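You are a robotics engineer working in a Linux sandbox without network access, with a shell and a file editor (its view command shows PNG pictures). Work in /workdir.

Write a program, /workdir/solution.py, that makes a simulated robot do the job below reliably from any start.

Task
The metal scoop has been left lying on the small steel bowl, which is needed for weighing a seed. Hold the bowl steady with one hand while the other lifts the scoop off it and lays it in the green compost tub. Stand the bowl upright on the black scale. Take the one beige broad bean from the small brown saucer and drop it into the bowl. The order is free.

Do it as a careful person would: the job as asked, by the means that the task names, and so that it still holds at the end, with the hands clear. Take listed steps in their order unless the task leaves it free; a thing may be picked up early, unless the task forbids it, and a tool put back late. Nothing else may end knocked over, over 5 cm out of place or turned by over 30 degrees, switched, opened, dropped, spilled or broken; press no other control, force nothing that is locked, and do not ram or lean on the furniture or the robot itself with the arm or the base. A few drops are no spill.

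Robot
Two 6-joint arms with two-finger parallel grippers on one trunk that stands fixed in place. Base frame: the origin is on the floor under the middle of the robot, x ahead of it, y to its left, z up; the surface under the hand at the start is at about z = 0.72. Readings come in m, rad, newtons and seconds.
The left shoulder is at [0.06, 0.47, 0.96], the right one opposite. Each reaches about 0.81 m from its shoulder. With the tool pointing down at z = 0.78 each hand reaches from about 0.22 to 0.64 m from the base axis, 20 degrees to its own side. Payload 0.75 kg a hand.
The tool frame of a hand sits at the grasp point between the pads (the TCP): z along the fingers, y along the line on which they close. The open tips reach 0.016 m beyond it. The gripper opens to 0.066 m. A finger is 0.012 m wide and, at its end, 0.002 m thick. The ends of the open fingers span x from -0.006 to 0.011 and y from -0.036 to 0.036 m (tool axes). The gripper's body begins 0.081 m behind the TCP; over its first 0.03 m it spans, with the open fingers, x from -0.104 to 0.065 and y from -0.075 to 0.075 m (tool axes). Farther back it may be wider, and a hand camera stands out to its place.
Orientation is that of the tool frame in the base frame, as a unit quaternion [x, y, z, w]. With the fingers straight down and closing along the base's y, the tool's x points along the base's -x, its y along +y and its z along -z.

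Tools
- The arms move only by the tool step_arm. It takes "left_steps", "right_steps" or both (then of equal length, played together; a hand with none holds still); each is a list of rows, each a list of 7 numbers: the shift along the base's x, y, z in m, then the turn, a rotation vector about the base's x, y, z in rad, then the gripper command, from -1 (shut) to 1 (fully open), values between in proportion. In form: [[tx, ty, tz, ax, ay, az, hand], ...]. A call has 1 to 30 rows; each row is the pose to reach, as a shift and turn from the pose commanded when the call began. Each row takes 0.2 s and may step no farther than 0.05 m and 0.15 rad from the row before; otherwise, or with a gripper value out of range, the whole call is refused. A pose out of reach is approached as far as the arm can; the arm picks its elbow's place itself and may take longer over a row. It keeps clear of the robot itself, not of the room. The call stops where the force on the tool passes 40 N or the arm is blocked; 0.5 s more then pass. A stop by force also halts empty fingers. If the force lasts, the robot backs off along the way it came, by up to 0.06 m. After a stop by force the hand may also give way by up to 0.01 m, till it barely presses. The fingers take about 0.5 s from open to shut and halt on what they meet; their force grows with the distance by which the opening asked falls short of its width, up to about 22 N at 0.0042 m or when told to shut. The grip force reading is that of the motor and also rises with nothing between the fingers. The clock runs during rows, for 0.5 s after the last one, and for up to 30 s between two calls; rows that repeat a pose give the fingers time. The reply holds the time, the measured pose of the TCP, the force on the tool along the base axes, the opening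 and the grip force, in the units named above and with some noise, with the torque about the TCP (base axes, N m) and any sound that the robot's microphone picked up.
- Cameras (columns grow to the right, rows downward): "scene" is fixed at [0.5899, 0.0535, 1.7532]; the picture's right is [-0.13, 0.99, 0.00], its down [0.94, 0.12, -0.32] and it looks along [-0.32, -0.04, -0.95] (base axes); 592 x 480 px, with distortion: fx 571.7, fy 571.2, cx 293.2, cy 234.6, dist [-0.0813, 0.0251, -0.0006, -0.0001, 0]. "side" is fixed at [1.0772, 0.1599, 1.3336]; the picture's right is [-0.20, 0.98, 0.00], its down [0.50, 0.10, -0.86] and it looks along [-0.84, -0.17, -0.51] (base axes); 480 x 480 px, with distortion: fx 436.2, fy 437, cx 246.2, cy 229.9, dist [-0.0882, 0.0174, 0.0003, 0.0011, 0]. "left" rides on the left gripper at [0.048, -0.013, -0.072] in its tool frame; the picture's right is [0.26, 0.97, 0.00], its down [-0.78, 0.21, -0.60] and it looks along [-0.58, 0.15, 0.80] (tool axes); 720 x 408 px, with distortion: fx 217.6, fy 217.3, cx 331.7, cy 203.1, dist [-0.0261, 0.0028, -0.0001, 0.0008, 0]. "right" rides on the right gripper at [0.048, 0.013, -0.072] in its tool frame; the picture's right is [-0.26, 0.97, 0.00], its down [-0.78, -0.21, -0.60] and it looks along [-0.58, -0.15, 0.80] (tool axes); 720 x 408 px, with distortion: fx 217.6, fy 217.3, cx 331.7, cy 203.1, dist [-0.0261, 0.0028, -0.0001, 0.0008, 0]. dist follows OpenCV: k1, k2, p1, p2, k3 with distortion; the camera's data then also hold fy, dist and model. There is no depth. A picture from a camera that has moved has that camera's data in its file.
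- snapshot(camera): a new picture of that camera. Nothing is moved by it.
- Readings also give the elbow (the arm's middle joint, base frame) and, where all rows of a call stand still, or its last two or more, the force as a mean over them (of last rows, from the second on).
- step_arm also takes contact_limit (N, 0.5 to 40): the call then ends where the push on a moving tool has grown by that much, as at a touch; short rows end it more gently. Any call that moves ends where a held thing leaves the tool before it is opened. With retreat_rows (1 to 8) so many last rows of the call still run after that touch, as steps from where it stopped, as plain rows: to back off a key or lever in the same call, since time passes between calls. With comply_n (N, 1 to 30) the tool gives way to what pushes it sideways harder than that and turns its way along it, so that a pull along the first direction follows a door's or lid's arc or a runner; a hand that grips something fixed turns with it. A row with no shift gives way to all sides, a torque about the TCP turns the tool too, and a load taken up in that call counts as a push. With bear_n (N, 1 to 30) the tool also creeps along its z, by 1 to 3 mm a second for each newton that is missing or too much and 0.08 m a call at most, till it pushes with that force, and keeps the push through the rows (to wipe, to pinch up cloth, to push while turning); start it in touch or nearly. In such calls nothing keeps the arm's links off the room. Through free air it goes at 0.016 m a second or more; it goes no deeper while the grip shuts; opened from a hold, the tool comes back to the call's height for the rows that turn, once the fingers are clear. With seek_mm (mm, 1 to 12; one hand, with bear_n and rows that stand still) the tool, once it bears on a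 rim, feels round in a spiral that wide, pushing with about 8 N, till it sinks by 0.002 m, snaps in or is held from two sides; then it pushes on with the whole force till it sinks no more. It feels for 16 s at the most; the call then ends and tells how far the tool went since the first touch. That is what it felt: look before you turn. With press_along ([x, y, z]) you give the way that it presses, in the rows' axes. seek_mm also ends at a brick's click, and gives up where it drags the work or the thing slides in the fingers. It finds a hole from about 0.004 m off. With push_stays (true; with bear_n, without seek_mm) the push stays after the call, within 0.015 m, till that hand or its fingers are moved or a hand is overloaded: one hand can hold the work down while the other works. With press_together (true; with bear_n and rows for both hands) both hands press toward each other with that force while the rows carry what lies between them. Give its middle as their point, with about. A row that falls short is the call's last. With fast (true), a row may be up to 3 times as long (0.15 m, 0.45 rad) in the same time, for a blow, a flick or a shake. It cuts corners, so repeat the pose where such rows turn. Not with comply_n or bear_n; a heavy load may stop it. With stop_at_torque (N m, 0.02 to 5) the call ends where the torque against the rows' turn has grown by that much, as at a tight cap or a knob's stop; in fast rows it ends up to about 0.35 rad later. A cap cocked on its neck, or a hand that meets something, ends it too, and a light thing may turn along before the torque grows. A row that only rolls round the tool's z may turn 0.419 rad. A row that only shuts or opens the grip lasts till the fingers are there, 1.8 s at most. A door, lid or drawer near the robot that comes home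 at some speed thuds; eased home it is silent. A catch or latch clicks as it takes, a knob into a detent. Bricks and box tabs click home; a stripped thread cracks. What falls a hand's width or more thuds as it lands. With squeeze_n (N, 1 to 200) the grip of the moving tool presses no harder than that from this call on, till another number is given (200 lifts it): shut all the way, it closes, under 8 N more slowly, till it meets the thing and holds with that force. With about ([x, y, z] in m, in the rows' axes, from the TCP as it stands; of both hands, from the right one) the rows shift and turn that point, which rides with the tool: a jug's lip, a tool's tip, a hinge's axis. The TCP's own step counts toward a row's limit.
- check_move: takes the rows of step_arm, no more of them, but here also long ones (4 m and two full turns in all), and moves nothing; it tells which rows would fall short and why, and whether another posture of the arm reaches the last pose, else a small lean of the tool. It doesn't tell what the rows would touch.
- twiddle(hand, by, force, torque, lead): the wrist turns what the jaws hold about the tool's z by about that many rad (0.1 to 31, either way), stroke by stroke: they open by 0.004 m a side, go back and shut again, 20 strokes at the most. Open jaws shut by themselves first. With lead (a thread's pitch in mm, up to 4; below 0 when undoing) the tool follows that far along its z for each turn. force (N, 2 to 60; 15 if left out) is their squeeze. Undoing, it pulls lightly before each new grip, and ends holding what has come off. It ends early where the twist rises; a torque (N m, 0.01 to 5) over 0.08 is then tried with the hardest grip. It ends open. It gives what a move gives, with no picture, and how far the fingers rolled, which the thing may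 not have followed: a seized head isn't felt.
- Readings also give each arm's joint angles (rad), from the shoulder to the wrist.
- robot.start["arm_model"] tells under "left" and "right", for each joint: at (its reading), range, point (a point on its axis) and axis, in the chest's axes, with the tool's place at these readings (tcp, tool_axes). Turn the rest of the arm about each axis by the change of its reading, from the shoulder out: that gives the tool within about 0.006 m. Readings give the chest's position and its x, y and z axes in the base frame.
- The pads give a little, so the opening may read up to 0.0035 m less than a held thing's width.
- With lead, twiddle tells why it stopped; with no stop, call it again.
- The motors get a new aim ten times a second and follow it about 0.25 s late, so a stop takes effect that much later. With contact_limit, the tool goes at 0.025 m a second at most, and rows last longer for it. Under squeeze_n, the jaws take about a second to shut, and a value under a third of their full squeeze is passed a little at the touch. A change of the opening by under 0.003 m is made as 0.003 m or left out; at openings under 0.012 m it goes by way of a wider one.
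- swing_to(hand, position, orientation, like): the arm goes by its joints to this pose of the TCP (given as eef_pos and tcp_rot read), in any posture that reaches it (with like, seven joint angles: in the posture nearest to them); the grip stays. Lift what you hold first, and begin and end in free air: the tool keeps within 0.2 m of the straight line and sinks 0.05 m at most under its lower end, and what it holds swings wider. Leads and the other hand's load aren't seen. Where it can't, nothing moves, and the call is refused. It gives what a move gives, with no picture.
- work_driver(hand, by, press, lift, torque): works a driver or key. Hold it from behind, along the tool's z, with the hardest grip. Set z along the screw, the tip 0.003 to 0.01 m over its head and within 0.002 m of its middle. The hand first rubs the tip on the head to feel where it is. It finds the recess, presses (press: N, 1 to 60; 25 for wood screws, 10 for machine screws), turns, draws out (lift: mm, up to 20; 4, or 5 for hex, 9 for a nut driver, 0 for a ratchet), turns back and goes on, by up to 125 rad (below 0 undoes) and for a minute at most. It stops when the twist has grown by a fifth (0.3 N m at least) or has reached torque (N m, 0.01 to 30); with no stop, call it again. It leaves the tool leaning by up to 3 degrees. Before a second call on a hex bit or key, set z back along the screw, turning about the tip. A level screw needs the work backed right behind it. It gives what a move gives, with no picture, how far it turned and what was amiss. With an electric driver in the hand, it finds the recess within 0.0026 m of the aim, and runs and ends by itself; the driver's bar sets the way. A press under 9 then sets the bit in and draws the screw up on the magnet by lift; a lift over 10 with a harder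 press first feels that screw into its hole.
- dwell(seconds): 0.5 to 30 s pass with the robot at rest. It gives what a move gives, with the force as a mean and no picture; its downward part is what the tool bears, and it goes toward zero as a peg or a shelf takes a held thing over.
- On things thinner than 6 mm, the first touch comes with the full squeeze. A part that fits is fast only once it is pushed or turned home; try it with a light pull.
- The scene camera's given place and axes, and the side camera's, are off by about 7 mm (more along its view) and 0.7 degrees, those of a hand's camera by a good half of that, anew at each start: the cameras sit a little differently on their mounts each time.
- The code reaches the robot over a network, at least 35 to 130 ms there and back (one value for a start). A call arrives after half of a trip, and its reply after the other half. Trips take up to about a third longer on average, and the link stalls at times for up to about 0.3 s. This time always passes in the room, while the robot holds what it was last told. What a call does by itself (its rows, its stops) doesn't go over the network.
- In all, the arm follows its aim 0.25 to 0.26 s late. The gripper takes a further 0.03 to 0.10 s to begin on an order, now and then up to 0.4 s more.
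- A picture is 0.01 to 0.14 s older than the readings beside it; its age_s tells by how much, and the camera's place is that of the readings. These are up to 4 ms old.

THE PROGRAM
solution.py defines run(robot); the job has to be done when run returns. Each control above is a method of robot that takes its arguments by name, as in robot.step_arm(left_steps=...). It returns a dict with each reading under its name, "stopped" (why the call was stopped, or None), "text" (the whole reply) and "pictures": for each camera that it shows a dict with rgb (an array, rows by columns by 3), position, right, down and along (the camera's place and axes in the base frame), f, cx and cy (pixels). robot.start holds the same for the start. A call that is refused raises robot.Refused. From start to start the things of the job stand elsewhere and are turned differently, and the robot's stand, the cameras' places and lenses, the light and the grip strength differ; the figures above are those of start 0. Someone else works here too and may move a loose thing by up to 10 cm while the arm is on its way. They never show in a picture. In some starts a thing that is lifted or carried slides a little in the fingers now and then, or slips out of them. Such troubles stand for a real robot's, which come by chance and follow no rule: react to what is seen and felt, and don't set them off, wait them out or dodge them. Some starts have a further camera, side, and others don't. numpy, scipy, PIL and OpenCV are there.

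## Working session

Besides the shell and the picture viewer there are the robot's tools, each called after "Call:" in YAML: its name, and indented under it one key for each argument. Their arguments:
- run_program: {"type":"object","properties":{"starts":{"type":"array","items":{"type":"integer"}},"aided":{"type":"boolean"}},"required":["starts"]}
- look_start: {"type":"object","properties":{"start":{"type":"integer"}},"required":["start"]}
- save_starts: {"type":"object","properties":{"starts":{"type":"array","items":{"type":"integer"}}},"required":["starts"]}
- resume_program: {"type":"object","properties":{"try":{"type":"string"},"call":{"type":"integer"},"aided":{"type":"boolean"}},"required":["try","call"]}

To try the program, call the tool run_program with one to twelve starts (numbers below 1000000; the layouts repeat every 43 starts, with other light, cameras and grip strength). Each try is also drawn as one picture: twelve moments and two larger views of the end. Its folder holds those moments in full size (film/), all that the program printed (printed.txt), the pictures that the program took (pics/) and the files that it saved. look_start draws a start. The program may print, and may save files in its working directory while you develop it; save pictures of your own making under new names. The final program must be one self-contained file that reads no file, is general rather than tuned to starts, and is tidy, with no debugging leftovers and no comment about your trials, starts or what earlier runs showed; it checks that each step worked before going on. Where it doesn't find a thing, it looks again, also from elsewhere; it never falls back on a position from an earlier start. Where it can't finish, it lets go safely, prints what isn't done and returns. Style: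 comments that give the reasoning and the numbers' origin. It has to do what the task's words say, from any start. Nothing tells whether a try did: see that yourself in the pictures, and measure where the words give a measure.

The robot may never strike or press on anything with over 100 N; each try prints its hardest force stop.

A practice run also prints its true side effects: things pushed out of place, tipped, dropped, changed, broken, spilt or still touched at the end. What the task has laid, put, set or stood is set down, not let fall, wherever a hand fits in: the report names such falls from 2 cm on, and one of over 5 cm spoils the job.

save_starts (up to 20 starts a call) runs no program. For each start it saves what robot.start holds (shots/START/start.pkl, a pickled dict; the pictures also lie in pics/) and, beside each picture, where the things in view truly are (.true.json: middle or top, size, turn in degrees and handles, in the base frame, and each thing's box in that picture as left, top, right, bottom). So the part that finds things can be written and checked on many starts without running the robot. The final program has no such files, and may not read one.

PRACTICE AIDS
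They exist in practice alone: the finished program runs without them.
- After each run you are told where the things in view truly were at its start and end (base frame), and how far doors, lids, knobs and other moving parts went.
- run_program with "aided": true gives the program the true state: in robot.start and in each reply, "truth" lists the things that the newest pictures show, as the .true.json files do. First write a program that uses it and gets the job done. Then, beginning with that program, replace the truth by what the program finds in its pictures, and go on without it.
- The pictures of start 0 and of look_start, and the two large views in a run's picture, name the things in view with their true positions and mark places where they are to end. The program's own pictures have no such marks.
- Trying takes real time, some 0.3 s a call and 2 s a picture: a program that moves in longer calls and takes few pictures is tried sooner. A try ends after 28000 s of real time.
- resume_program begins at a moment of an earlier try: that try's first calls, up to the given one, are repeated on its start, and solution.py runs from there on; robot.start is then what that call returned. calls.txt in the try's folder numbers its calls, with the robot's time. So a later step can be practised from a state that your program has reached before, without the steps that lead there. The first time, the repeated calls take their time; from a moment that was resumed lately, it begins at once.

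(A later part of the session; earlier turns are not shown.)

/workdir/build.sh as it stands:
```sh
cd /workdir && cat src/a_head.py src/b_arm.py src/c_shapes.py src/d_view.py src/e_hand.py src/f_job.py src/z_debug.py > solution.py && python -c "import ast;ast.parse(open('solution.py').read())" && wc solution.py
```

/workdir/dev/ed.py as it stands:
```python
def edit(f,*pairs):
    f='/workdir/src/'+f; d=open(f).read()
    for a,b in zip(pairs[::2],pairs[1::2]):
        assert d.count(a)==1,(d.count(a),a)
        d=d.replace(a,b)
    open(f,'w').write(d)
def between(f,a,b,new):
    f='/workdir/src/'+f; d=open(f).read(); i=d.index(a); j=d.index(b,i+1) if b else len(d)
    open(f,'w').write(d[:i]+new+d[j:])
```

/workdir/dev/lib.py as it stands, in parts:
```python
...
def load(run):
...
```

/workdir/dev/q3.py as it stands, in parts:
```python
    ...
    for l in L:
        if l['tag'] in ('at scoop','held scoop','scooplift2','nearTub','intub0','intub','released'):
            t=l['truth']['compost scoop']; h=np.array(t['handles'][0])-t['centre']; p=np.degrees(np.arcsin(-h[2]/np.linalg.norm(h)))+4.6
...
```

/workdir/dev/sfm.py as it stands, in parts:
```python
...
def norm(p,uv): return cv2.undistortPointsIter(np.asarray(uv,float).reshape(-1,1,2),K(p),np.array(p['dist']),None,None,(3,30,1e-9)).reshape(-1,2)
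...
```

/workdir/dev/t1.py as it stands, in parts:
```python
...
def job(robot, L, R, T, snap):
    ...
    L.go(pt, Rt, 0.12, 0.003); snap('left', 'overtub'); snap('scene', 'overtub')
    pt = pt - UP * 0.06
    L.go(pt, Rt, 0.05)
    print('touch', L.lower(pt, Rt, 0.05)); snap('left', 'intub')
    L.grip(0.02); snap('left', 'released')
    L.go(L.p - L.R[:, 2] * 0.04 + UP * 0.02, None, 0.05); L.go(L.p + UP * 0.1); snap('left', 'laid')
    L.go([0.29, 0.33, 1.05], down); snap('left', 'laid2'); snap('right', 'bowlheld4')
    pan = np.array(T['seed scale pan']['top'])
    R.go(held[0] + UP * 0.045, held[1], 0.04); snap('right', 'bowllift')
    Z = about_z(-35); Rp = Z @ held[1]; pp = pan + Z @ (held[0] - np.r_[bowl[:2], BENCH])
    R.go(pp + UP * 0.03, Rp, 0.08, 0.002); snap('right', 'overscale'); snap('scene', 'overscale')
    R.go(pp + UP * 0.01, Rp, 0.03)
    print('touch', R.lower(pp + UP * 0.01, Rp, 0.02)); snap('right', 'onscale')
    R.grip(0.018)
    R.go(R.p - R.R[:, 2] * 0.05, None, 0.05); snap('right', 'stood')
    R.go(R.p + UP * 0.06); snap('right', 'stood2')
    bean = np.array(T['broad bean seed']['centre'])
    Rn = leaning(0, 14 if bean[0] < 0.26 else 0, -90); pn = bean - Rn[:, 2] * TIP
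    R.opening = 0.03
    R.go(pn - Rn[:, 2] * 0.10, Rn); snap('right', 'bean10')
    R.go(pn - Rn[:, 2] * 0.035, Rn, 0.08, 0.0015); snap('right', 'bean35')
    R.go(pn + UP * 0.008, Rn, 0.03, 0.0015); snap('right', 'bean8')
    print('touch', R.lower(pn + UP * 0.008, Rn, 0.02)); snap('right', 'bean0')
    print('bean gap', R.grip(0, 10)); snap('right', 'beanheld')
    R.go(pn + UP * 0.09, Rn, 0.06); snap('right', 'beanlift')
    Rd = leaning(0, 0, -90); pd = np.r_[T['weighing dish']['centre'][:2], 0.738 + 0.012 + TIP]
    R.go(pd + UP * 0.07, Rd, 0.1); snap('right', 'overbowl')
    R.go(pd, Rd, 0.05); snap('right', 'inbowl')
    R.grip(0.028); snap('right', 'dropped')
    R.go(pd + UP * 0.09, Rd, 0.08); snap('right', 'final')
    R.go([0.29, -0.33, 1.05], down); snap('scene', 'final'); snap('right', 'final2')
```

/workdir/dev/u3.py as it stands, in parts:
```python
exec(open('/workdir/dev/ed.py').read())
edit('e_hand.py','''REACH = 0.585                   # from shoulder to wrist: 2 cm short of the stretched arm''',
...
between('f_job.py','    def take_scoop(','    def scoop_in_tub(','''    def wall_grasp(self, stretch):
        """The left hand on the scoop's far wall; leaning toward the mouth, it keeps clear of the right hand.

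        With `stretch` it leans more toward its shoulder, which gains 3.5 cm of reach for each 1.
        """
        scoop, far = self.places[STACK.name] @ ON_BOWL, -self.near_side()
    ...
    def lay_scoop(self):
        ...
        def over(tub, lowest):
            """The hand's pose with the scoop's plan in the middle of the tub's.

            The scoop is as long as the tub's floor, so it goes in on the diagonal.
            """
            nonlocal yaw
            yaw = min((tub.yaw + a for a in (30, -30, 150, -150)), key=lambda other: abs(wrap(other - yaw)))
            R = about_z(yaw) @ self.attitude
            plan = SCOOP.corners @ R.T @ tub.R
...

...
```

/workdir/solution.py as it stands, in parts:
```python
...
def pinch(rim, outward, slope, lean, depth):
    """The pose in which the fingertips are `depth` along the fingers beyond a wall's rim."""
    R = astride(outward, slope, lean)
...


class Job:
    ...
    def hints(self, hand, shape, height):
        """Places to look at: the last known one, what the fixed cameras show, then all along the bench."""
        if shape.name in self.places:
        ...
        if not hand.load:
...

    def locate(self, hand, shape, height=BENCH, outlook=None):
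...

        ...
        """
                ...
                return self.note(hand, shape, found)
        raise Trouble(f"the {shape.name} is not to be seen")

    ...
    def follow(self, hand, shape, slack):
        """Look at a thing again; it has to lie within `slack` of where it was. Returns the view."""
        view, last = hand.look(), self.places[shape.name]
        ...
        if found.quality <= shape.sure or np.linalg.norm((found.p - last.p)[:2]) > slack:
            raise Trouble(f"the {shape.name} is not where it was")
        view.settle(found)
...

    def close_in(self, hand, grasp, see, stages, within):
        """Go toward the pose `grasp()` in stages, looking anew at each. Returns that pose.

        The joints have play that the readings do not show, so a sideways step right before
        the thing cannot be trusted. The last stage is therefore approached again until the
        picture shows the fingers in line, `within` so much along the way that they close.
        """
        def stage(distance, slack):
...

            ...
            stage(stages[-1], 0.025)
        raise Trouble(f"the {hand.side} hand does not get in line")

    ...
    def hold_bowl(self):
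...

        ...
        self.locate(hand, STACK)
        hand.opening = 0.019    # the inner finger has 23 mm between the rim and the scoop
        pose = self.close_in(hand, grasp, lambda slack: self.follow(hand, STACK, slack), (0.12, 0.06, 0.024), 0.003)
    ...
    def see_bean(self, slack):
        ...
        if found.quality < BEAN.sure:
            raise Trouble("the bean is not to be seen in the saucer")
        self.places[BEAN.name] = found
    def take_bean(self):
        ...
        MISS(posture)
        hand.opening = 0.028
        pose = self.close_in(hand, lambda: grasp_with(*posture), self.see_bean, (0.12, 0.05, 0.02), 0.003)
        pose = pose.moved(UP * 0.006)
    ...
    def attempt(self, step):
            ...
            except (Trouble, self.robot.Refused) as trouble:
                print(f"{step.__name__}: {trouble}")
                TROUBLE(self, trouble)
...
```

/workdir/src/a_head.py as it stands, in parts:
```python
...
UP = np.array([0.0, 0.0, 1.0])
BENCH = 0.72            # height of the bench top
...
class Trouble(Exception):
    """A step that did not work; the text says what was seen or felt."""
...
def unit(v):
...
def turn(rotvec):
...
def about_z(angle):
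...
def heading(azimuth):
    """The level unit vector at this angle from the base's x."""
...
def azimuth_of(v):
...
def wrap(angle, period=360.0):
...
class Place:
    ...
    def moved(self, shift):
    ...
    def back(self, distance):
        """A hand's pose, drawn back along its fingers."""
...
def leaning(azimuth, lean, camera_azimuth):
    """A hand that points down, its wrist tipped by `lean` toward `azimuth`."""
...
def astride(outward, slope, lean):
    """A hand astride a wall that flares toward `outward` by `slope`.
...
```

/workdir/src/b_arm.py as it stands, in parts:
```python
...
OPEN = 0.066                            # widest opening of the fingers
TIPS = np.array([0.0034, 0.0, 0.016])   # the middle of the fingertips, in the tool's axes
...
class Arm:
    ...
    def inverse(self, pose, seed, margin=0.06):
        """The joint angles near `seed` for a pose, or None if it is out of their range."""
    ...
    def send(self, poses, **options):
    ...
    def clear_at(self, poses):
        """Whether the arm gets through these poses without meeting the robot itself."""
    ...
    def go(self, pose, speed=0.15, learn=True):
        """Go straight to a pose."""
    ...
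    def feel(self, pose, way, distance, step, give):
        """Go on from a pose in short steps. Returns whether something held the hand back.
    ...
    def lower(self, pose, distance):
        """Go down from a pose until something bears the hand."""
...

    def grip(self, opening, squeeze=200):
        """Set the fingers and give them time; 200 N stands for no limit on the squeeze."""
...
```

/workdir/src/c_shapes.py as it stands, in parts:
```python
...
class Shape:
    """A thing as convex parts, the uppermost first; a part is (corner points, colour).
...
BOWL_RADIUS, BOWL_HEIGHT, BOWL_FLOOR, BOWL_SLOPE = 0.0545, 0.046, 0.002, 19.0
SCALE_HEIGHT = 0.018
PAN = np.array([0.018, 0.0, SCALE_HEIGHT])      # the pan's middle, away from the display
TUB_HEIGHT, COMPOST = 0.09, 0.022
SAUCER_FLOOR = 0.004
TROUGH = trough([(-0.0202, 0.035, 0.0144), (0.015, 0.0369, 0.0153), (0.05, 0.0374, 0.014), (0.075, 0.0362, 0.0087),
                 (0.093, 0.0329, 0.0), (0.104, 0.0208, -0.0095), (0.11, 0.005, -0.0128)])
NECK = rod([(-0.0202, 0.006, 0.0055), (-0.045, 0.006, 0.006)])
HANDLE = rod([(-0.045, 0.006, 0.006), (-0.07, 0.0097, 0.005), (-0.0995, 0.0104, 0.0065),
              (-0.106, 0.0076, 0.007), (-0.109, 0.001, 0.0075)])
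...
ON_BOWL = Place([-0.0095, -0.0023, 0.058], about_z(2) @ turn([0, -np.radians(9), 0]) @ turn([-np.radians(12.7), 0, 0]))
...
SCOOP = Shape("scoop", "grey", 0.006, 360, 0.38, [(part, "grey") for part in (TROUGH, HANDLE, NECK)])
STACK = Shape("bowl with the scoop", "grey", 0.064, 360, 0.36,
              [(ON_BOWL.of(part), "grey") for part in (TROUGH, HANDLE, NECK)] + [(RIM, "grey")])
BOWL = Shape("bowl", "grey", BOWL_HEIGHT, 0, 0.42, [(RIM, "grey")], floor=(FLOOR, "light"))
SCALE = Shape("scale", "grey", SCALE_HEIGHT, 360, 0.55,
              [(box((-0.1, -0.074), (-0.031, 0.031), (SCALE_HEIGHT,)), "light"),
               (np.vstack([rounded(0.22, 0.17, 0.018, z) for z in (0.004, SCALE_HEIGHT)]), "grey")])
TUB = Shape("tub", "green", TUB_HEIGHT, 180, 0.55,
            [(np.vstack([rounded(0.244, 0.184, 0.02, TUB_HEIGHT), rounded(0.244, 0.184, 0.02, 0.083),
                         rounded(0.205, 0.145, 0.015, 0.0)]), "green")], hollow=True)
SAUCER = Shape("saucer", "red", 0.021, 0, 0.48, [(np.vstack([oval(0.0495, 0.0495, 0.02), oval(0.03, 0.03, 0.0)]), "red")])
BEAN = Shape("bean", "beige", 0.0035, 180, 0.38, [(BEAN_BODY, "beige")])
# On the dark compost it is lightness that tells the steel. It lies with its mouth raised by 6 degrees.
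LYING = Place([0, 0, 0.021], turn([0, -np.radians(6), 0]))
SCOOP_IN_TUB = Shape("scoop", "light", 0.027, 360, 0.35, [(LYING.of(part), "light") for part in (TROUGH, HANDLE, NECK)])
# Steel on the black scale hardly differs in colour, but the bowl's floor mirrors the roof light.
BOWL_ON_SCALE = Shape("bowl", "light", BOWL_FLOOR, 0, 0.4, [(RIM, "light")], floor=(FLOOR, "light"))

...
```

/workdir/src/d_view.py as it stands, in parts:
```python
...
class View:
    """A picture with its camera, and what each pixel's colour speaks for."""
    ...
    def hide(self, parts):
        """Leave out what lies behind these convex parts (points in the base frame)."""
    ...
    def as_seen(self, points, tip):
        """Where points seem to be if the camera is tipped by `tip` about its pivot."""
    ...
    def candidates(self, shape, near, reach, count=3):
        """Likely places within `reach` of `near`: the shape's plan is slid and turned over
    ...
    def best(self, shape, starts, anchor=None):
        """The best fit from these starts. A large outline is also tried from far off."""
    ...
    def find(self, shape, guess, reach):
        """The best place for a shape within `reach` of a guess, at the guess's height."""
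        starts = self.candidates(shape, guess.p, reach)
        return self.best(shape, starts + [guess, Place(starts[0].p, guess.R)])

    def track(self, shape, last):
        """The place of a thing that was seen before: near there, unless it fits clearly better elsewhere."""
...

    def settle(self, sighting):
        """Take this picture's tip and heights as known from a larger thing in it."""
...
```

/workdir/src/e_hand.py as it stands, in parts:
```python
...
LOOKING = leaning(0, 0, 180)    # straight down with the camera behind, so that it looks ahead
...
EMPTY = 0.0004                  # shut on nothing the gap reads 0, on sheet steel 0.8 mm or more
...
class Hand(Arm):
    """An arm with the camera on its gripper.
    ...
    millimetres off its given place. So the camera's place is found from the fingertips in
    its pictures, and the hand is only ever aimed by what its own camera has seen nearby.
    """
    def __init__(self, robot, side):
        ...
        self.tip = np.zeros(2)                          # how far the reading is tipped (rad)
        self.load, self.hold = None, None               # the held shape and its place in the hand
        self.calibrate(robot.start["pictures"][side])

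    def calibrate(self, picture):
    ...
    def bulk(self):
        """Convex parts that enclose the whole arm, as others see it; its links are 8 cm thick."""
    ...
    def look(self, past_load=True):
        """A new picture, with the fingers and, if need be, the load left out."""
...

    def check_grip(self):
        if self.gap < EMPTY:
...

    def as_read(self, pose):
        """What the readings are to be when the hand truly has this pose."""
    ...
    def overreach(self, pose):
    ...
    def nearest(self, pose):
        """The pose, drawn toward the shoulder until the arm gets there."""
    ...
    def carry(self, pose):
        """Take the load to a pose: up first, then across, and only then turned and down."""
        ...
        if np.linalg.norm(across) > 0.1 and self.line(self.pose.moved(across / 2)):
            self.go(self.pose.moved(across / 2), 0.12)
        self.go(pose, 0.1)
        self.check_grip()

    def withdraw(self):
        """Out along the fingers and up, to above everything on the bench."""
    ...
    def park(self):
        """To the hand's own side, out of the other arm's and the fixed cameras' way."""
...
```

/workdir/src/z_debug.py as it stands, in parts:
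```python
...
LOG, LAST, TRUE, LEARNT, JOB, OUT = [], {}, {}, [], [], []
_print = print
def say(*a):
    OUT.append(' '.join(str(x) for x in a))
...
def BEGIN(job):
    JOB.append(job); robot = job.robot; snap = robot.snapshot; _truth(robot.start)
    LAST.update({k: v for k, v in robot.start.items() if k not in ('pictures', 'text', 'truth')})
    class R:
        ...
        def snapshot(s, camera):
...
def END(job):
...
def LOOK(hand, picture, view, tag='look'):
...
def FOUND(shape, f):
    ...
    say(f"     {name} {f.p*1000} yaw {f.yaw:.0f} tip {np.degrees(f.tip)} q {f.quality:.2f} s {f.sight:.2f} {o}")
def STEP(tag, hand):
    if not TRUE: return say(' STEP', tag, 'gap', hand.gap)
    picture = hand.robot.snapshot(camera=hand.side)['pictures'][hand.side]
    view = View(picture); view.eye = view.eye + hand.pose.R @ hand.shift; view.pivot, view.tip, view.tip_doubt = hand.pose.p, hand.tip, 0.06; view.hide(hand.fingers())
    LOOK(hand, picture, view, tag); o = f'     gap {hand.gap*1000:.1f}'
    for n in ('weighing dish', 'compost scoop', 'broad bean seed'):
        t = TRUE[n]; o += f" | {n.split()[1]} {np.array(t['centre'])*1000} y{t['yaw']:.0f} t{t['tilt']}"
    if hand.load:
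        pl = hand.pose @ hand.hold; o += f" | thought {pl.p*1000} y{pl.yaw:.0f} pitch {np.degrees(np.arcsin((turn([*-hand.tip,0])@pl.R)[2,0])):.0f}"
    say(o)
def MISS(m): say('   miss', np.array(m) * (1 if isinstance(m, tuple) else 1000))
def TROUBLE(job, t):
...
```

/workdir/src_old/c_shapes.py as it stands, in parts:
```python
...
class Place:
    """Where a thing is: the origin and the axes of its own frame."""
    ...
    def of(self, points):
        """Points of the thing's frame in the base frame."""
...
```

View /workdir/v/a.png

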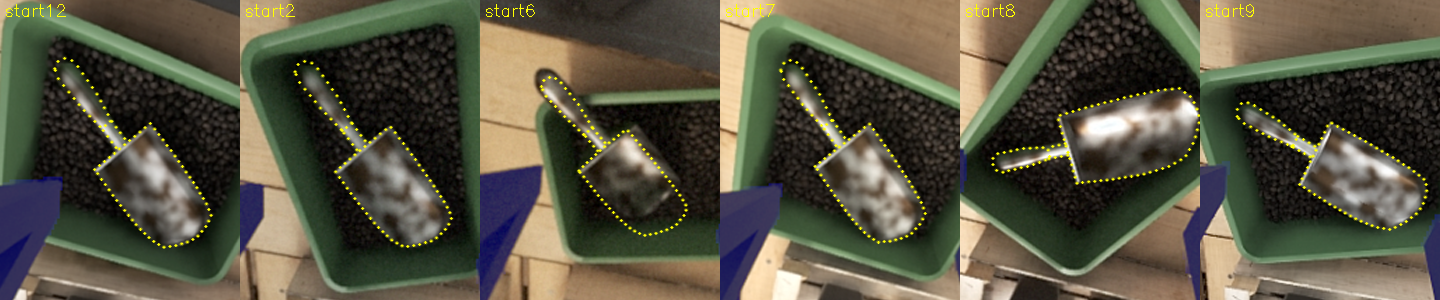

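```bash
cd /workdir && cat > src/f_job.py <<'E'


# ---------------------------------------------------------------- the job

def pinch(rim, outward, slope, lean, depth):
    """The pose in which the fingertips are `depth` along the fingers beyond a wall's rim."""
    R = astride(outward, slope, lean)
    return Place(rim + R[:, 2] * depth - R @ TIPS, R)


def apart(a, b):
    return np.linalg.norm((a.p - b.p)[:2])


class Job:
    def __init__(self, robot):
        self.robot = robot
        self.left, self.right = Hand(robot, "left"), Hand(robot, "right")
        self.fixed = [camera for camera in ("scene", "side") if camera in robot.start["pictures"]]
        self.places = {}        # where each thing was last seen or let go, by its name
        self.tub_marks = {}     # where each fixed camera saw the tub at that time
        self.attitude = None    # the left hand's tilt in the tub, with its camera toward x

    # ------------------------------------------------------------ finding things

    def overview(self, camera):
        picture = self.robot.snapshot(camera=camera)["pictures"][camera]
        view = View(picture)
        view.hide(self.left.bulk() + self.right.bulk())
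        LOOK(camera, picture, view)
        return view

    def hints(self, hand, shape, height):
        """Places to look at: the last known one, what the fixed cameras show, then all along the bench."""
        if shape.name in self.places:
            yield Place([*self.places[shape.name].p[:2], height], self.places[shape.name].R)
        for camera in self.fixed:
            if not hand.load:
                hand.park()
            found = self.overview(camera).find(shape, Place([0.38, 0.1 * hand.sign, height], np.eye(3)), 0.45)
            FOUND(shape, found)
            if found.quality > 0.8 * shape.sure:
                yield Place([*found.p[:2], height], found.R)
        if not hand.load:
            for y in (0.1, 0.3, -0.1):
                yield Place([0.38, y * hand.sign, height], np.eye(3))

    def spot(self, hand, shape, view, hint, reach=0.18):
        """A thing's place in a hand's view, noted, or None if it does not show there."""
        found = view.track(shape, hint) if hand.load else view.find(shape, hint, reach)
        FOUND(shape, found)
        if found.quality < shape.sure or found.sight < (0.1 if hand.load else 0.5):
            return None
        hand.tip, self.places[shape.name] = found.tip, found
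        return found

    def locate(self, hand, shape, height=BENCH, outlook=None):
        """Find a thing with a hand's camera. Returns that view; a loaded hand looks from `outlook(place)`."""
        for hint in self.hints(hand, shape, height):
            if hand.load:
                hand.carry(hand.nearest(hand.as_read(outlook(hint))))
            view = hand.look() if hand.load else hand.look_over(hint.p)
            if self.spot(hand, shape, view, hint):
                return view
        raise Trouble(f"the {shape.name} is not to be seen")

    def follow(self, hand, shape, slack):
        """Look at a thing again; it has to lie within `slack` of where it was. Returns the view."""
        view, last = hand.look(), self.places[shape.name]
        found = view.track(shape, last)
        FOUND(shape, found)
        if found.quality > shape.sure:
            hand.tip, self.places[shape.name] = found.tip, found
        if found.quality <= shape.sure or apart(found, last) > slack:
            raise Trouble(f"the {shape.name} is not where it was")
        return view

    def close_in(self, hand, grasp, see, stages, within):
        """Go toward the pose `grasp()` in stages, looking anew at each. Returns that pose.

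        The joints have play that the readings do not show, so a sideways step right before
        the thing cannot be trusted. The last stage is therefore approached again until the
        picture shows the fingers in line, `within` so much along the way that they close.
        """
        def stage(distance, slack):
            hand.go(hand.as_read(grasp()).back(distance), max(0.04, 1.2 * distance))
            see(slack)

        # The reading's error changes by up to 4 cm with the posture, but little between stages.
        for distance, slack in zip(stages, (0.05, 0.025, 0.025)):
            stage(distance, slack)
        for _ in range(4):
            pose = hand.as_read(grasp())
            miss = np.abs(pose.inverse().of(hand.pose.p))
            MISS(miss)
            if miss[1] < within and miss[0] < 0.005:
                return pose
            hand.go(pose.back(stages[-1] + 0.012), 0.04, learn=False)
            stage(stages[-1], 0.025)
        raise Trouble(f"the {hand.side} hand does not get in line")

    # ------------------------------------------------------------ the scoop

    def near_side(self):
        """The level way across the scoop on the bowl that points toward the robot."""
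        across = heading(self.places[STACK.name].yaw + 90)
        return across if across[0] < 0 else -across

    def hold_bowl(self, shape):
        """Pinch the rim on the robot's side, where the scoop leaves it free."""
        hand = self.right

        def grasp(lean):
            outward = self.near_side() if shape is STACK else heading(side)
            rim = self.places[shape.name].p + outward * BOWL_RADIUS + UP * BOWL_HEIGHT
            return pinch(rim, outward, BOWL_SLOPE, lean, 0.016)

        # A lean of 8 degrees keeps 4 cm from the left gripper; each further one gains 3 mm of reach.
        side = 180 if self.places[shape.name].p[0] > 0.34 else 90
        lean = 8 + np.clip(hand.overreach(grasp(8)) / 0.003, 0, 30)
        hand.opening = 0.019    # the inner finger has 23 mm between the rim and the scoop
        pose = self.close_in(hand, lambda: grasp(lean), lambda slack: self.follow(hand, shape, slack),
                             (0.12, 0.06, 0.027), 0.003)
        if hand.enter(pose):
            raise Trouble("a fingertip has met the bowl")
        hand.take(BOWL, pose.inverse() @ hand.as_read(self.places[shape.name]))

    def wall_grasp(self, stretch):
        """The left hand on the scoop's far wall; leaning toward the mouth, it keeps clear of the right hand.

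        With `stretch` it leans more toward its shoulder, which gains 3.5 cm of reach for each 1.
        """
        scoop, far = self.places[STACK.name] @ ON_BOWL, -self.near_side()
        rim = scoop.of([0.012 + 0.006 * stretch, 0.0369 * np.sign(far @ scoop.R[:, 1]), 0.0153])
        return pinch(rim, far, 5 - 8 * stretch, 32 + 8 * stretch, 0.021 + 0.003 * stretch)

    def take_scoop(self):
        """Lift the scoop off the bowl, which the right hand holds."""
        hand = self.left
        # A bowl beyond the left hand's reach is first drawn nearer, along the bench.
        short = hand.overreach(self.wall_grasp(1.4))
        if short > 0:
            nearer = unit((hand.shoulder - self.right.pose.p) * [0.3, 1, 0]) * (1.3 * short + 0.01)
            self.right.go(self.right.pose.moved(nearer + 0.001 * UP), 0.02)
            self.places[STACK.name] = self.places[STACK.name].moved(nearer)
        stretch = np.clip(hand.overreach(self.wall_grasp(0)) / 0.035, 0.0, 1.4)
        MISS((stretch * 10,))
        hand.opening = 0.026
        pose = self.close_in(hand, lambda: self.wall_grasp(stretch), lambda slack: self.follow(hand, STACK, slack),
                             (0.13, 0.075, 0.042), 0.004)
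        if hand.enter(pose):
            raise Trouble("a fingertip has met the scoop")
        self.right.rest_a_while()
        self.right.check_grip()
        # The wall flares by 21 degrees where it is pinched, so the scoop rolls until it lies along the pads.
        rolled = Place(np.zeros(3), turn([-np.radians(16 + 8 * stretch), 0, 0]))
        hand.take(SCOOP, rolled @ pose.inverse() @ hand.as_read(self.places[STACK.name] @ ON_BOWL))
        self.places[SCOOP.name] = hand.pose @ hand.hold
        # In the tub the hand may lean by 29 degrees, or its camera would meet the rim.
        self.attitude = astride(heading(-90), 5, 29)
        hand.go(pose.moved([0.0, 0.005, 0.04]), 0.05)
        STEP('scooplift', hand)
        hand.go(pose.moved([0.0, 0.06, 0.1]), 0.1)
        STEP('scooplift2', hand)

    def see_loose_scoop(self, view, starts, doubt):
        fits = [view.tilted(shape, starts, doubt) for shape in (SCOOP, LIGHT_SCOOP)]
        found = max(fits, key=lambda fit: fit.score)
        FOUND(SCOOP, found)
        if found.quality < SCOOP.sure:
            raise Trouble("the scoop is not to be seen")
        self.places[SCOOP.name] = found

    def pick_up_scoop(self):
        """Take a scoop that has got away by its neck, where it balances whichever way up it lies."""
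        hand = self.left
        last = self.places.get(SCOOP.name, Place([0.38, 0.1, BENCH], np.eye(3)))
        near = np.array([*last.p[:2], BENCH + 0.04])
        view = hand.look_over(near)
        starts = []
        for shape in (SCOOP, LIGHT_SCOOP):
            for plan in view.candidates(shape, near, 0.2, 2):
                # Upright or on its side on the bench, leaning on the tub or the bowl, or across the tub.
                for height, pitch, roll in ((0.02, -6, 0), (0.037, 0, 90), (0.06, -25, 0), (0.06, 25, 0), (0.1, 0, 0)):
                    p = view.eye + (plan.p - view.eye) * (BENCH + height - view.eye[2]) / (plan.p - view.eye)[2]
                    starts.append(Place(p, plan.R @ turn([0, np.radians(pitch), 0]) @ turn([np.radians(roll), 0, 0])))
        self.see_loose_scoop(view, starts, 0.02)
        side = 140 + wrap(self.places[SCOOP.name].yaw - 140, 180)

        def grasp():
            scoop = self.places[SCOOP.name]
            return Place(scoop.of([-0.048, 0, 0.006]), leaning(0, 0, side + wrap(scoop.yaw - side, 180)))

        hand.opening = 0.045
        pose = self.close_in(hand, grasp, lambda _: self.see_loose_scoop(hand.look(), [self.places[SCOOP.name]], 0.02),
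                             (0.14, 0.08, 0.05), 0.005)
        hand.enter(pose)    # the fingertips may well meet what the scoop lies on
        hand.take(SCOOP, hand.pose.inverse() @ self.places[SCOOP.name])
        self.attitude = leaning(0, 0, 0)
        hand.go(hand.pose.moved(UP * 0.03), 0.05)

    def find_tub(self):
        """Find the tub with the left hand, and note where the fixed cameras see it then."""
        view = self.locate(self.left, TUB)
        self.left.park()
        self.tub_marks = {}
        for camera in self.fixed:
            self.tub_marks[camera] = self.tub_from(camera)
        return view

    def tub_from(self, camera):
        view = self.overview(camera)
        view.height_doubt = 0.002
        found = view.track(TUB, self.places[TUB.name])
        FOUND(TUB, found)
        return found if found.quality > 0.9 * TUB.sure and found.sight > 0.25 else None

    def tub_now(self):
        """The tub's place. The held scoop fills the hand's picture, so a fixed camera tells whether it was moved."""
        tub = self.places[TUB.name]
        for camera in self.fixed:
            now, then = self.tub_from(camera), self.tub_marks.get(camera)
            if now:
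                # Fixed and hand cameras differ by 3.5 cm at most, and a fit wavers by 8 mm and 4 degrees.
                then = then if then and apart(then, tub) < 0.035 else tub
                swing = wrap(now.yaw - then.yaw, 180)
                if apart(now, then) > 0.008 or abs(swing) > 4:
                    return Place(tub.p + (now.p - then.p) * [1, 1, 0], about_z(swing) @ tub.R)
                break
        return tub

    def lay_scoop(self):
        hand = self.left

        def over(tub, lowest):
            """The hand's pose with the scoop's plan in the middle of the tub's.

            The scoop is as long as the tub's floor, so it goes in on the diagonal. With the
            camera toward 60 degrees the hand leans neither over the crates nor into its own arm.
            """
            azimuth = min((tub.yaw + a for a in (30, -30, 150, -150)), key=lambda a: abs(wrap(a - 65)))
            R = about_z(azimuth) @ self.attitude
            plan = hand.hold.of(SCOOP.corners) @ R.T @ tub.R
            middle = (plan.max(0) + plan.min(0)) / 2
            return hand.as_read(Place(tub.of([-middle[0], -middle[1], lowest - plan[:, 2].min()]), R))

        tub = self.tub_now()
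        for _ in range(3):
            hand.carry(over(tub, TUB_HEIGHT + 0.03))
            STEP('nearTub', hand)
            aimed, tub = tub, self.tub_now()
            if apart(aimed, tub) < 0.015 and abs(wrap(aimed.yaw - tub.yaw, 180)) < 6:
                break
        else:
            raise Trouble("the tub does not stay where it is")
        hand.go(over(aimed, TUB_HEIGHT + 0.012), 0.05)
        pose = over(aimed, COMPOST + 0.012)
        hand.go(pose, 0.06, learn=False)
        STEP('intub0', hand)
        hand.lower(pose, 0.06)
        STEP('intub', hand)
        self.places[TUB.name], self.tub_marks = tub, {}
        self.places[SCOOP.name] = hand.pose @ hand.hold
        hand.release(0.024)
        STEP('released', hand)

    def scoop_in_tub(self):
        """Whether the scoop lies on the compost, all of it within the rim."""
        view = self.find_tub()
        tub = self.places[TUB.name]
        view.settle(tub, 0.006)
        scoop = view.find(LIGHT_SCOOP, Place(tub.p + UP * (COMPOST + 0.021), turn([0, -np.radians(6), 0])), 0.05)
        FOUND(LIGHT_SCOOP, scoop)
        plan = np.abs((tub.inverse() @ scoop).of(SCOOP.corners))
        return scoop.quality > LIGHT_SCOOP.sure and (plan[:, :2] < [0.125, 0.095]).all()

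    def move_scoop(self):
        if not self.left.load:
            if SCOOP.name in self.places:
                # It has slipped or lies badly: free the way, then see where it is.
                self.right.let_go()
                if self.scoop_in_tub():
                    return
                bowl = self.places[STACK.name]
                covered = self.spot(self.right, STACK, self.right.look_over(bowl.p), bowl, 0.12)
            else:
                covered = self.right.load or self.locate(self.right, STACK)
            if covered:
                if not self.right.load:
                    self.hold_bowl(STACK)
                self.take_scoop()
            else:
                self.right.park()
                self.pick_up_scoop()
        self.lay_scoop()
        if not self.scoop_in_tub():
            raise Trouble("the scoop does not lie in the tub")

    # ------------------------------------------------------------ the bowl

    def stand_bowl(self):
        hand = self.right
        if hand.pose.p[2] < hand.taken.p[2] + 0.02:
            hand.go(hand.pose.moved(UP * 0.04), 0.05)
        hand.check_hold()
        STEP('bowllift', hand)

        def over(scale, height):
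            # With the hand at this side of the bowl, its camera looks across the scale.
            side = 130 if scale.p[0] > 0.3 else 90
            turned = about_z(side - azimuth_of(hand.hold.inverse().p))
            return Place(scale.of(PAN + UP * height), turned) @ hand.hold.inverse()

        def outlook(scale):
            # From 5 cm short of the pan the camera sees the display and a corner past the bowl.
            pose = over(scale, 0.035)
            return pose.moved(pose.R[:, 0] * [0.05, 0.05, 0])

        self.locate(hand, SCALE, outlook=outlook)
        hand.go(hand.as_read(over(self.places[SCALE.name], 0.025)), 0.06)
        hand.check_hold()
        self.follow(hand, SCALE, 0.025)
        pose = hand.as_read(over(self.places[SCALE.name], 0.01))
        hand.go(pose, 0.04)
        STEP('overpan', hand)
        hand.lower(pose, 0.03)
        STEP('onscale', hand)
        self.places[BOWL.name] = Place((hand.pose @ hand.hold).p, np.eye(3))
        hand.release(0.018)
        STEP('stood', hand)

    def bowl_on_scale(self):
        """How far from the pan's middle the bowl stands, or None if it is not upright on the scale; and the view."""
        view = self.locate(self.right, SCALE)
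        scale = self.places[SCALE.name]
        pan = Place(scale.of(PAN), np.eye(3))
        view.settle(scale, 0.004)
        bowl = self.spot(self.right, BOWL_ON_SCALE, view, pan, 0.08)
        return bowl and apart(bowl, pan), view

    def move_bowl(self):
        hand = self.right
        if not hand.load:
            off = self.bowl_on_scale()[0]
            if off is not None and off < ON_PAN:
                return
            if off is None:
                self.places.setdefault(BOWL.name, self.places[STACK.name])
                self.locate(hand, BOWL)
            self.hold_bowl(BOWL if off is None else BOWL_ON_SCALE)
        self.stand_bowl()
        off = self.bowl_on_scale()[0]
        if off is None or off > ON_PAN:
            raise Trouble("the bowl does not stand on the scale's pan")

    # ------------------------------------------------------------ the bean

    def bean_in(self, view, shape, floor):
        """The bean's place on the floor of a dish just seen in this view, or None."""
        dish = self.places[shape.name]
        view.settle(dish, 0.001)
        found = view.find(BEAN, dish.moved(UP * floor), 0.035)
        FOUND(BEAN, found)
        return found if found.quality > BEAN.sure and apart(found, dish) < 0.04 else None

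    def take_bean(self, see):
        hand = self.right

        def grasp(skew, lean, tip):
            bean = self.places[BEAN.name]
            side = -90 + (skew or wrap(bean.yaw + 90, 180))
            R = turn(-np.radians(tip) * heading(side)) @ leaning(side + 180, lean, side)
            return Place(bean.p - R @ TIPS, R)

        # Best is a hand straight down, across the bean. Near the robot's deck the gripper
        # has to be skewed and leant away from it, so as to keep 8 mm clear.
        for posture in ((0, 0, 0), (-30, 15, 6), (-45, 20, 6), (-60, 20, 6), (-90, 30, 0)):
            pose = hand.as_read(grasp(*posture)).moved([-0.008, 0, 0])
            if hand.clear_at([pose.back(0.12), pose]):
                break
        else:
            raise Trouble("the bean lies out of reach")
        MISS(posture)
        hand.opening = 0.028
        pose = self.close_in(hand, lambda: grasp(*posture), see, (0.12, 0.05, 0.02), 0.003).moved(UP * 0.006)
        hand.go(pose, 0.03, learn=False)
        hand.lower(pose, 0.02)
        STEP('bean0', hand)
        hand.take(BEAN, Place(TIPS, np.diag([1.0, -1.0, -1.0])), 10)
        hand.go(hand.pose.moved(UP * 0.03), 0.05)
        hand.check_grip()
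        STEP('beanlift', hand)

    def fetch_bean(self):
        hand = self.right

        def in_saucer(slack):
            bean = self.bean_in(self.follow(hand, SAUCER, slack), SAUCER, SAUCER_FLOOR)
            if not bean:
                raise Trouble("the bean is not to be seen in the saucer")
            self.places[BEAN.name] = bean

        self.locate(hand, SAUCER)
        self.places[BEAN.name] = Place(self.places[SAUCER.name].p + UP * SAUCER_FLOOR, about_z(90))
        self.take_bean(in_saucer)

    def drop_bean(self):
        """Let the bean go from 1 cm over the bowl's floor, so that it cannot bounce out."""
        hand = self.right
        R = leaning(0, 0, -90)

        def over(bowl):
            return Place(bowl.p + UP * (BOWL_FLOOR + 0.014) - R @ TIPS, R)

        self.locate(hand, BOWL_ON_SCALE, BENCH + SCALE_HEIGHT, lambda bowl: over(bowl).back(0.07))
        pose = self.close_in(hand, lambda: over(self.places[BOWL.name]),
                             lambda slack: self.follow(hand, BOWL_ON_SCALE, slack), (0.045,), 0.005)
        hand.go(pose, 0.04)
        STEP('inbowl', hand)
        hand.release(hand.gap + 0.012)
        hand.go(pose.back(0.08), 0.08)

    def bean_in_bowl(self):
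        hand, bowl = self.right, self.places[BOWL.name]
        hand.withdraw()
        hand.go(hand.as_read(Place(bowl.p + UP * 0.12, leaning(0, 0, -90))))
        return self.bean_in(self.follow(hand, BOWL_ON_SCALE, 0.05), BOWL_ON_SCALE, BOWL_FLOOR)

    def move_bean(self):
        if not self.right.load:
            if BEAN.name in self.places and self.bean_in_bowl():
                return
            self.fetch_bean()
        self.drop_bean()
        if not self.bean_in_bowl():
            raise Trouble("the bean does not lie in the bowl")

    # ------------------------------------------------------------ the whole

    def survey(self):
        self.left.park()
        self.right.park()
        self.find_tub()
        self.locate(self.right, SCALE)

    def recover(self):
        """After a mishap: note where a load was lost, and take empty hands out of the way."""
        for hand in (self.left, self.right):
            hand.rest_a_while()
            if hand.load and hand.gap < EMPTY:
                self.places[hand.load.name] = Place((hand.pose @ hand.hold).p, np.eye(3))
                hand.load = None
            if not hand.load:
                hand.grip(max(hand.opening, 0.019))
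                hand.withdraw()

    def attempt(self, step):
        """Try a step up to four times. Returns whether it worked."""
        for count in range(4):
            try:
                if count:
                    self.recover()
                step()
                return True
            except (Trouble, self.robot.Refused) as trouble:
                print(f"{step.__name__}: {trouble}")
                TROUBLE(self, trouble)
        return False

    def do(self):
        steps = [(self.survey, "tub and scale found"), (self.move_scoop, "scoop laid in the tub"),
                 (self.move_bowl, "bowl stood on the scale"), (self.move_bean, "bean dropped into the bowl")]
        while steps and self.attempt(steps[0][0]):
            steps.pop(0)
        for hand in (self.left, self.right):
            self.attempt(hand.let_go)
        print("Not done: " + "; ".join(text for _, text in steps) if steps else "Done.")


def run(robot):
    job = Job(robot)
    BEGIN(job)
    try:
        job.do()
    finally:
        END(job)
E
cat > dev/u4.py <<'E'
exec(open('/workdir/dev/ed.py').read())
edit('c_shapes.py','''# On the dark compost it is lightness that tells the steel. It lies with its mouth raised by 6 degrees.
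LYING = Place([0, 0, 0.021], turn([0, -np.radians(6), 0]))
SCOOP_IN_TUB = Shape("scoop", "light", 0.027, 360, 0.35, [(LYING.of(part), "light") for part in (TROUGH, HANDLE, NECK)])
''','''# On the dark compost it is lightness that tells the steel.
LIGHT_SCOOP = Shape("scoop", "light", 0.006, 360, 0.55, [(part, "light") for part in (TROUGH, HANDLE, NECK)])
''','0.064, 360, 0.36,','0.064, 360, 0.41,','BOWL_FLOOR, 0, 0.4, [','BOWL_FLOOR, 0, 0.45, [',
'TUB_HEIGHT, COMPOST =','ON_PAN = 0.025                                  # this far from it, the bowl\'s foot is still 2 cm inside the edge\nTUB_HEIGHT, COMPOST =')
between('d_view.py','    def settle(',None,'''    def tilted(self, shape, starts, height_doubt, anchor=None):
        """The best fit for a thing that need not lie level: here the tip is the thing's, not the camera's."""
        self.pivot, self.tip, self.tip_doubt, self.height_doubt = starts[0].p, np.zeros(2), 0.15, height_doubt
        found = self.best(shape, starts, anchor)
        found.p, found.R = self.as_seen(found.p, found.tip), turn([*found.tip, 0]) @ found.R
        return found

    def settle(self, sighting, height_doubt):
        """Take this picture's tip as known from a larger thing in it, and its heights nearly so."""
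        self.tip, self.tip_doubt, self.height_doubt = sighting.tip, 0.002, height_doubt
''')
edit('d_view.py','''        return self.best(shape, starts + [guess, Place(starts[0].p, guess.R)])''',
'''        tilt = about_z(-guess.yaw) @ guess.R
        return self.best(shape, [Place(start.p, start.R @ tilt) for start in starts] + [guess, Place(starts[0].p, guess.R)])''')
between('e_hand.py','    def check_grip(','    def as_read(','''    def look_over(self, point):
        """A picture from 30 cm above the bench, with a point in its middle."""
        self.withdraw()
        self.opening = OPEN
        self.go(self.nearest(Place([point[0] - 0.05, point[1], 1.02], LOOKING)), 0.2)
        return self.look()

    def enter(self, pose):
        """Feel along the fingers up to a pose. Returns whether they met something on the way."""
        distance = (pose.p - self.pose.p) @ pose.R[:, 2]
        return self.feel(pose.back(distance), pose.R[:, 2], distance, 0.005, 0.004)

    def take(self, shape, hold, squeeze=200):
        STEP('at ' + shape.name, self)
        self.grip(0, squeeze)
        if self.gap < EMPTY:
            raise Trouble(f"the fingers shut beside the {shape.name}")
        self.load, self.hold, self.taken = shape, hold, self.pose
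        STEP('held ' + shape.name, self)

    def check_grip(self):
        if self.gap < EMPTY:
            raise Trouble(f"the {self.load.name} is not between the fingers")

    def check_hold(self):
        """Measure how the load sits in the fingers; it may have slid or swung about them."""
        thought = self.pose @ self.hold
        found = self.look(past_load=False).tilted(self.load, [thought], 0.008, thought)
        FOUND(self.load, found)
        if found.quality > self.load.sure:
            self.hold = self.pose.inverse() @ found

    def release(self, opening):
        self.check_grip()
        self.load = None
        self.grip(opening)

    def let_go(self):
        """Put a load back where it was taken from, and park."""
        if self.load:
            if np.linalg.norm(self.pose.p - self.taken.p) > 0.015:
                self.carry(self.nearest(self.taken.moved(UP * 0.1)))
                above = self.taken.moved(UP * 0.012)
                self.go(above, 0.06)
                self.lower(above, 0.04)
            self.release(self.gap + 0.017)
        self.park()

''')
edit('e_hand.py','''        self.load, self.hold = None, None               # the held shape and its place in the hand
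''','''        self.load, self.hold = None, None               # the held shape and its place in the hand
        self.taken = None                               # the pose in which it was taken
''','''            self.go(self.pose.moved(across / 2), 0.12)
''','''            self.go(self.pose.moved(across / 2), 0.12)
            STEP('midway ' + self.load.name, self)
''')
edit('b_arm.py','''    def grip(self,''','''    def rest_a_while(self):
        """Hold still, for fresh readings."""
        self.send([self.aim])

    def grip(self,''')
edit('z_debug.py','''def STEP(tag, hand):
''','''def STEP(tag, hand):
    for f in list(FAULT):
        if f[0] == tag:
            FAULT.remove(f); say('FAULT', f); _print('FAULT', f)
            if f[1] == 'drop':
                if len(f) > 2: hand.go(hand.pose.moved(np.array(f[2])))
                hand.grip(hand.gap + 0.03); hand.grip(0); raise Trouble('injected slip')
            else:
                job = JOB[0]; P = job.places[f[1]]; mv = lambda P: Place(P.p + [*f[2][:2], 0], about_z(f[2][2]) @ P.R); job.places[f[1]] = mv(P)
                if f[1] == 'tub': job.tub_marks = {c: m and mv(m) for c, m in job.tub_marks.items()}
''','''    LAST.update({k: v for k, v in robot.start.items()''','''    t = TRUE.get('compost tub')
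    if t: FAULT.extend(FAULTS.get(min(TUBS, key=lambda s: np.linalg.norm(np.array(TUBS[s]) - t['centre'])), []))
    LAST.update({k: v for k, v in robot.start.items()''','_print = print','_print = print\nFAULT = []')
edit('f_job.py','''        hand.opening = 0.019    #''','''        STEP('to bowl', hand)
        hand.opening = 0.019    #''','''        hand.opening = 0.028
''','''        STEP('to bean', hand)
        hand.opening = 0.028
''')
E
python dev/u4.py && python - <<'E'
import json,glob
T={}
for s in range(32):
    d=json.load(open(f'/workdir/shots/{s}/pics/000_scene.true.json')); d=d['things'] if isinstance(d,dict) else d
    g={x['name']:x for x in d}; T[s]=g['compost tub']['centre'] if 'compost tub' in g else [9,9,9]
    print(s,g['weighing dish']['centre'][:2],T[s][:2],end=' | ')
open('/workdir/src/z_tubs.py','w').write(f'TUBS = {T}\n')
E
cat > src/z_faults.py <<'E'
FAULTS = {
 7: [('midway scoop', 'drop')],
 8: [('scooplift', 'drop'), ('midway bowl', 'drop')],
 9: [('midway scoop', 'drop', [0, 0.07, 0]), ('midway bean', 'drop')],
}
E
sed -i 's#src/z_debug.py#src/z_debug.py src/z_tubs.py src/z_faults.py#' build.sh; sh build.sh
```

```text
0 [0.455, 0.0] [0.35, 0.289] | 1 [0.455, 0.05] [0.407, 0.356] | 2 [0.405, 0.0] [0.337, 0.293] | 3 [0.405, 0.05] [0.361, 0.384] | 4 [0.455, -0.05] [0.358, 0.307] | 5 [0.455, -0.05] [0.334, 0.32] | 6 [0.455, -0.05] [0.355, 0.243] | 7 [0.405, 0.0] [0.384, 0.264] | 8 [0.405, -0.05] [0.338, 0.245] | 9 [0.405, -0.05] [0.358, 0.253] | 10 [0.455, -0.05] [0.336, 0.315] | 11 [0.405, 0.0] [0.327, 0.401] | 12 [0.355, 0.0] [0.313, 0.313] | 13 [0.455, -0.05] [0.359, 0.289] | 14 [0.405, -0.05] [0.3, 0.224] | 15 [0.455, 0.05] [0.372, 0.404] | 16 [0.455, 0.0] [0.371, 0.253] | 17 [0.455, 0.05] [0.347, 0.379] | 18 [0.405, 0.05] [0.327, 0.302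] | 19 [0.455, 0.05] [0.383, 0.385] | 20 [0.355, -0.001] [0.262, 0.31] | 21 [0.455, 0.05] [0.387, 0.385] | 22 [0.405, -0.05] [0.335, 0.334] | 23 [0.455, -0.05] [0.395, 0.245] | 24 [0.455, 0.0] [0.4, 0.359] | 25 [0.455, -0.05] [0.347, 0.321] | 26 [0.455, 0.05] [0.336, 0.32] | 27 [0.355, 0.0] [0.304, 0.325] | 28 [0.405, -0.05] [0.361, 0.288] | 29 [0.405, 0.0] [0.29, 0.363] | 30 [0.405, 0.0] [0.326, 0.339] | 31 [0.455, -0.05] [0.374, 0.254] |  1396  8373 69690 solution.py
```

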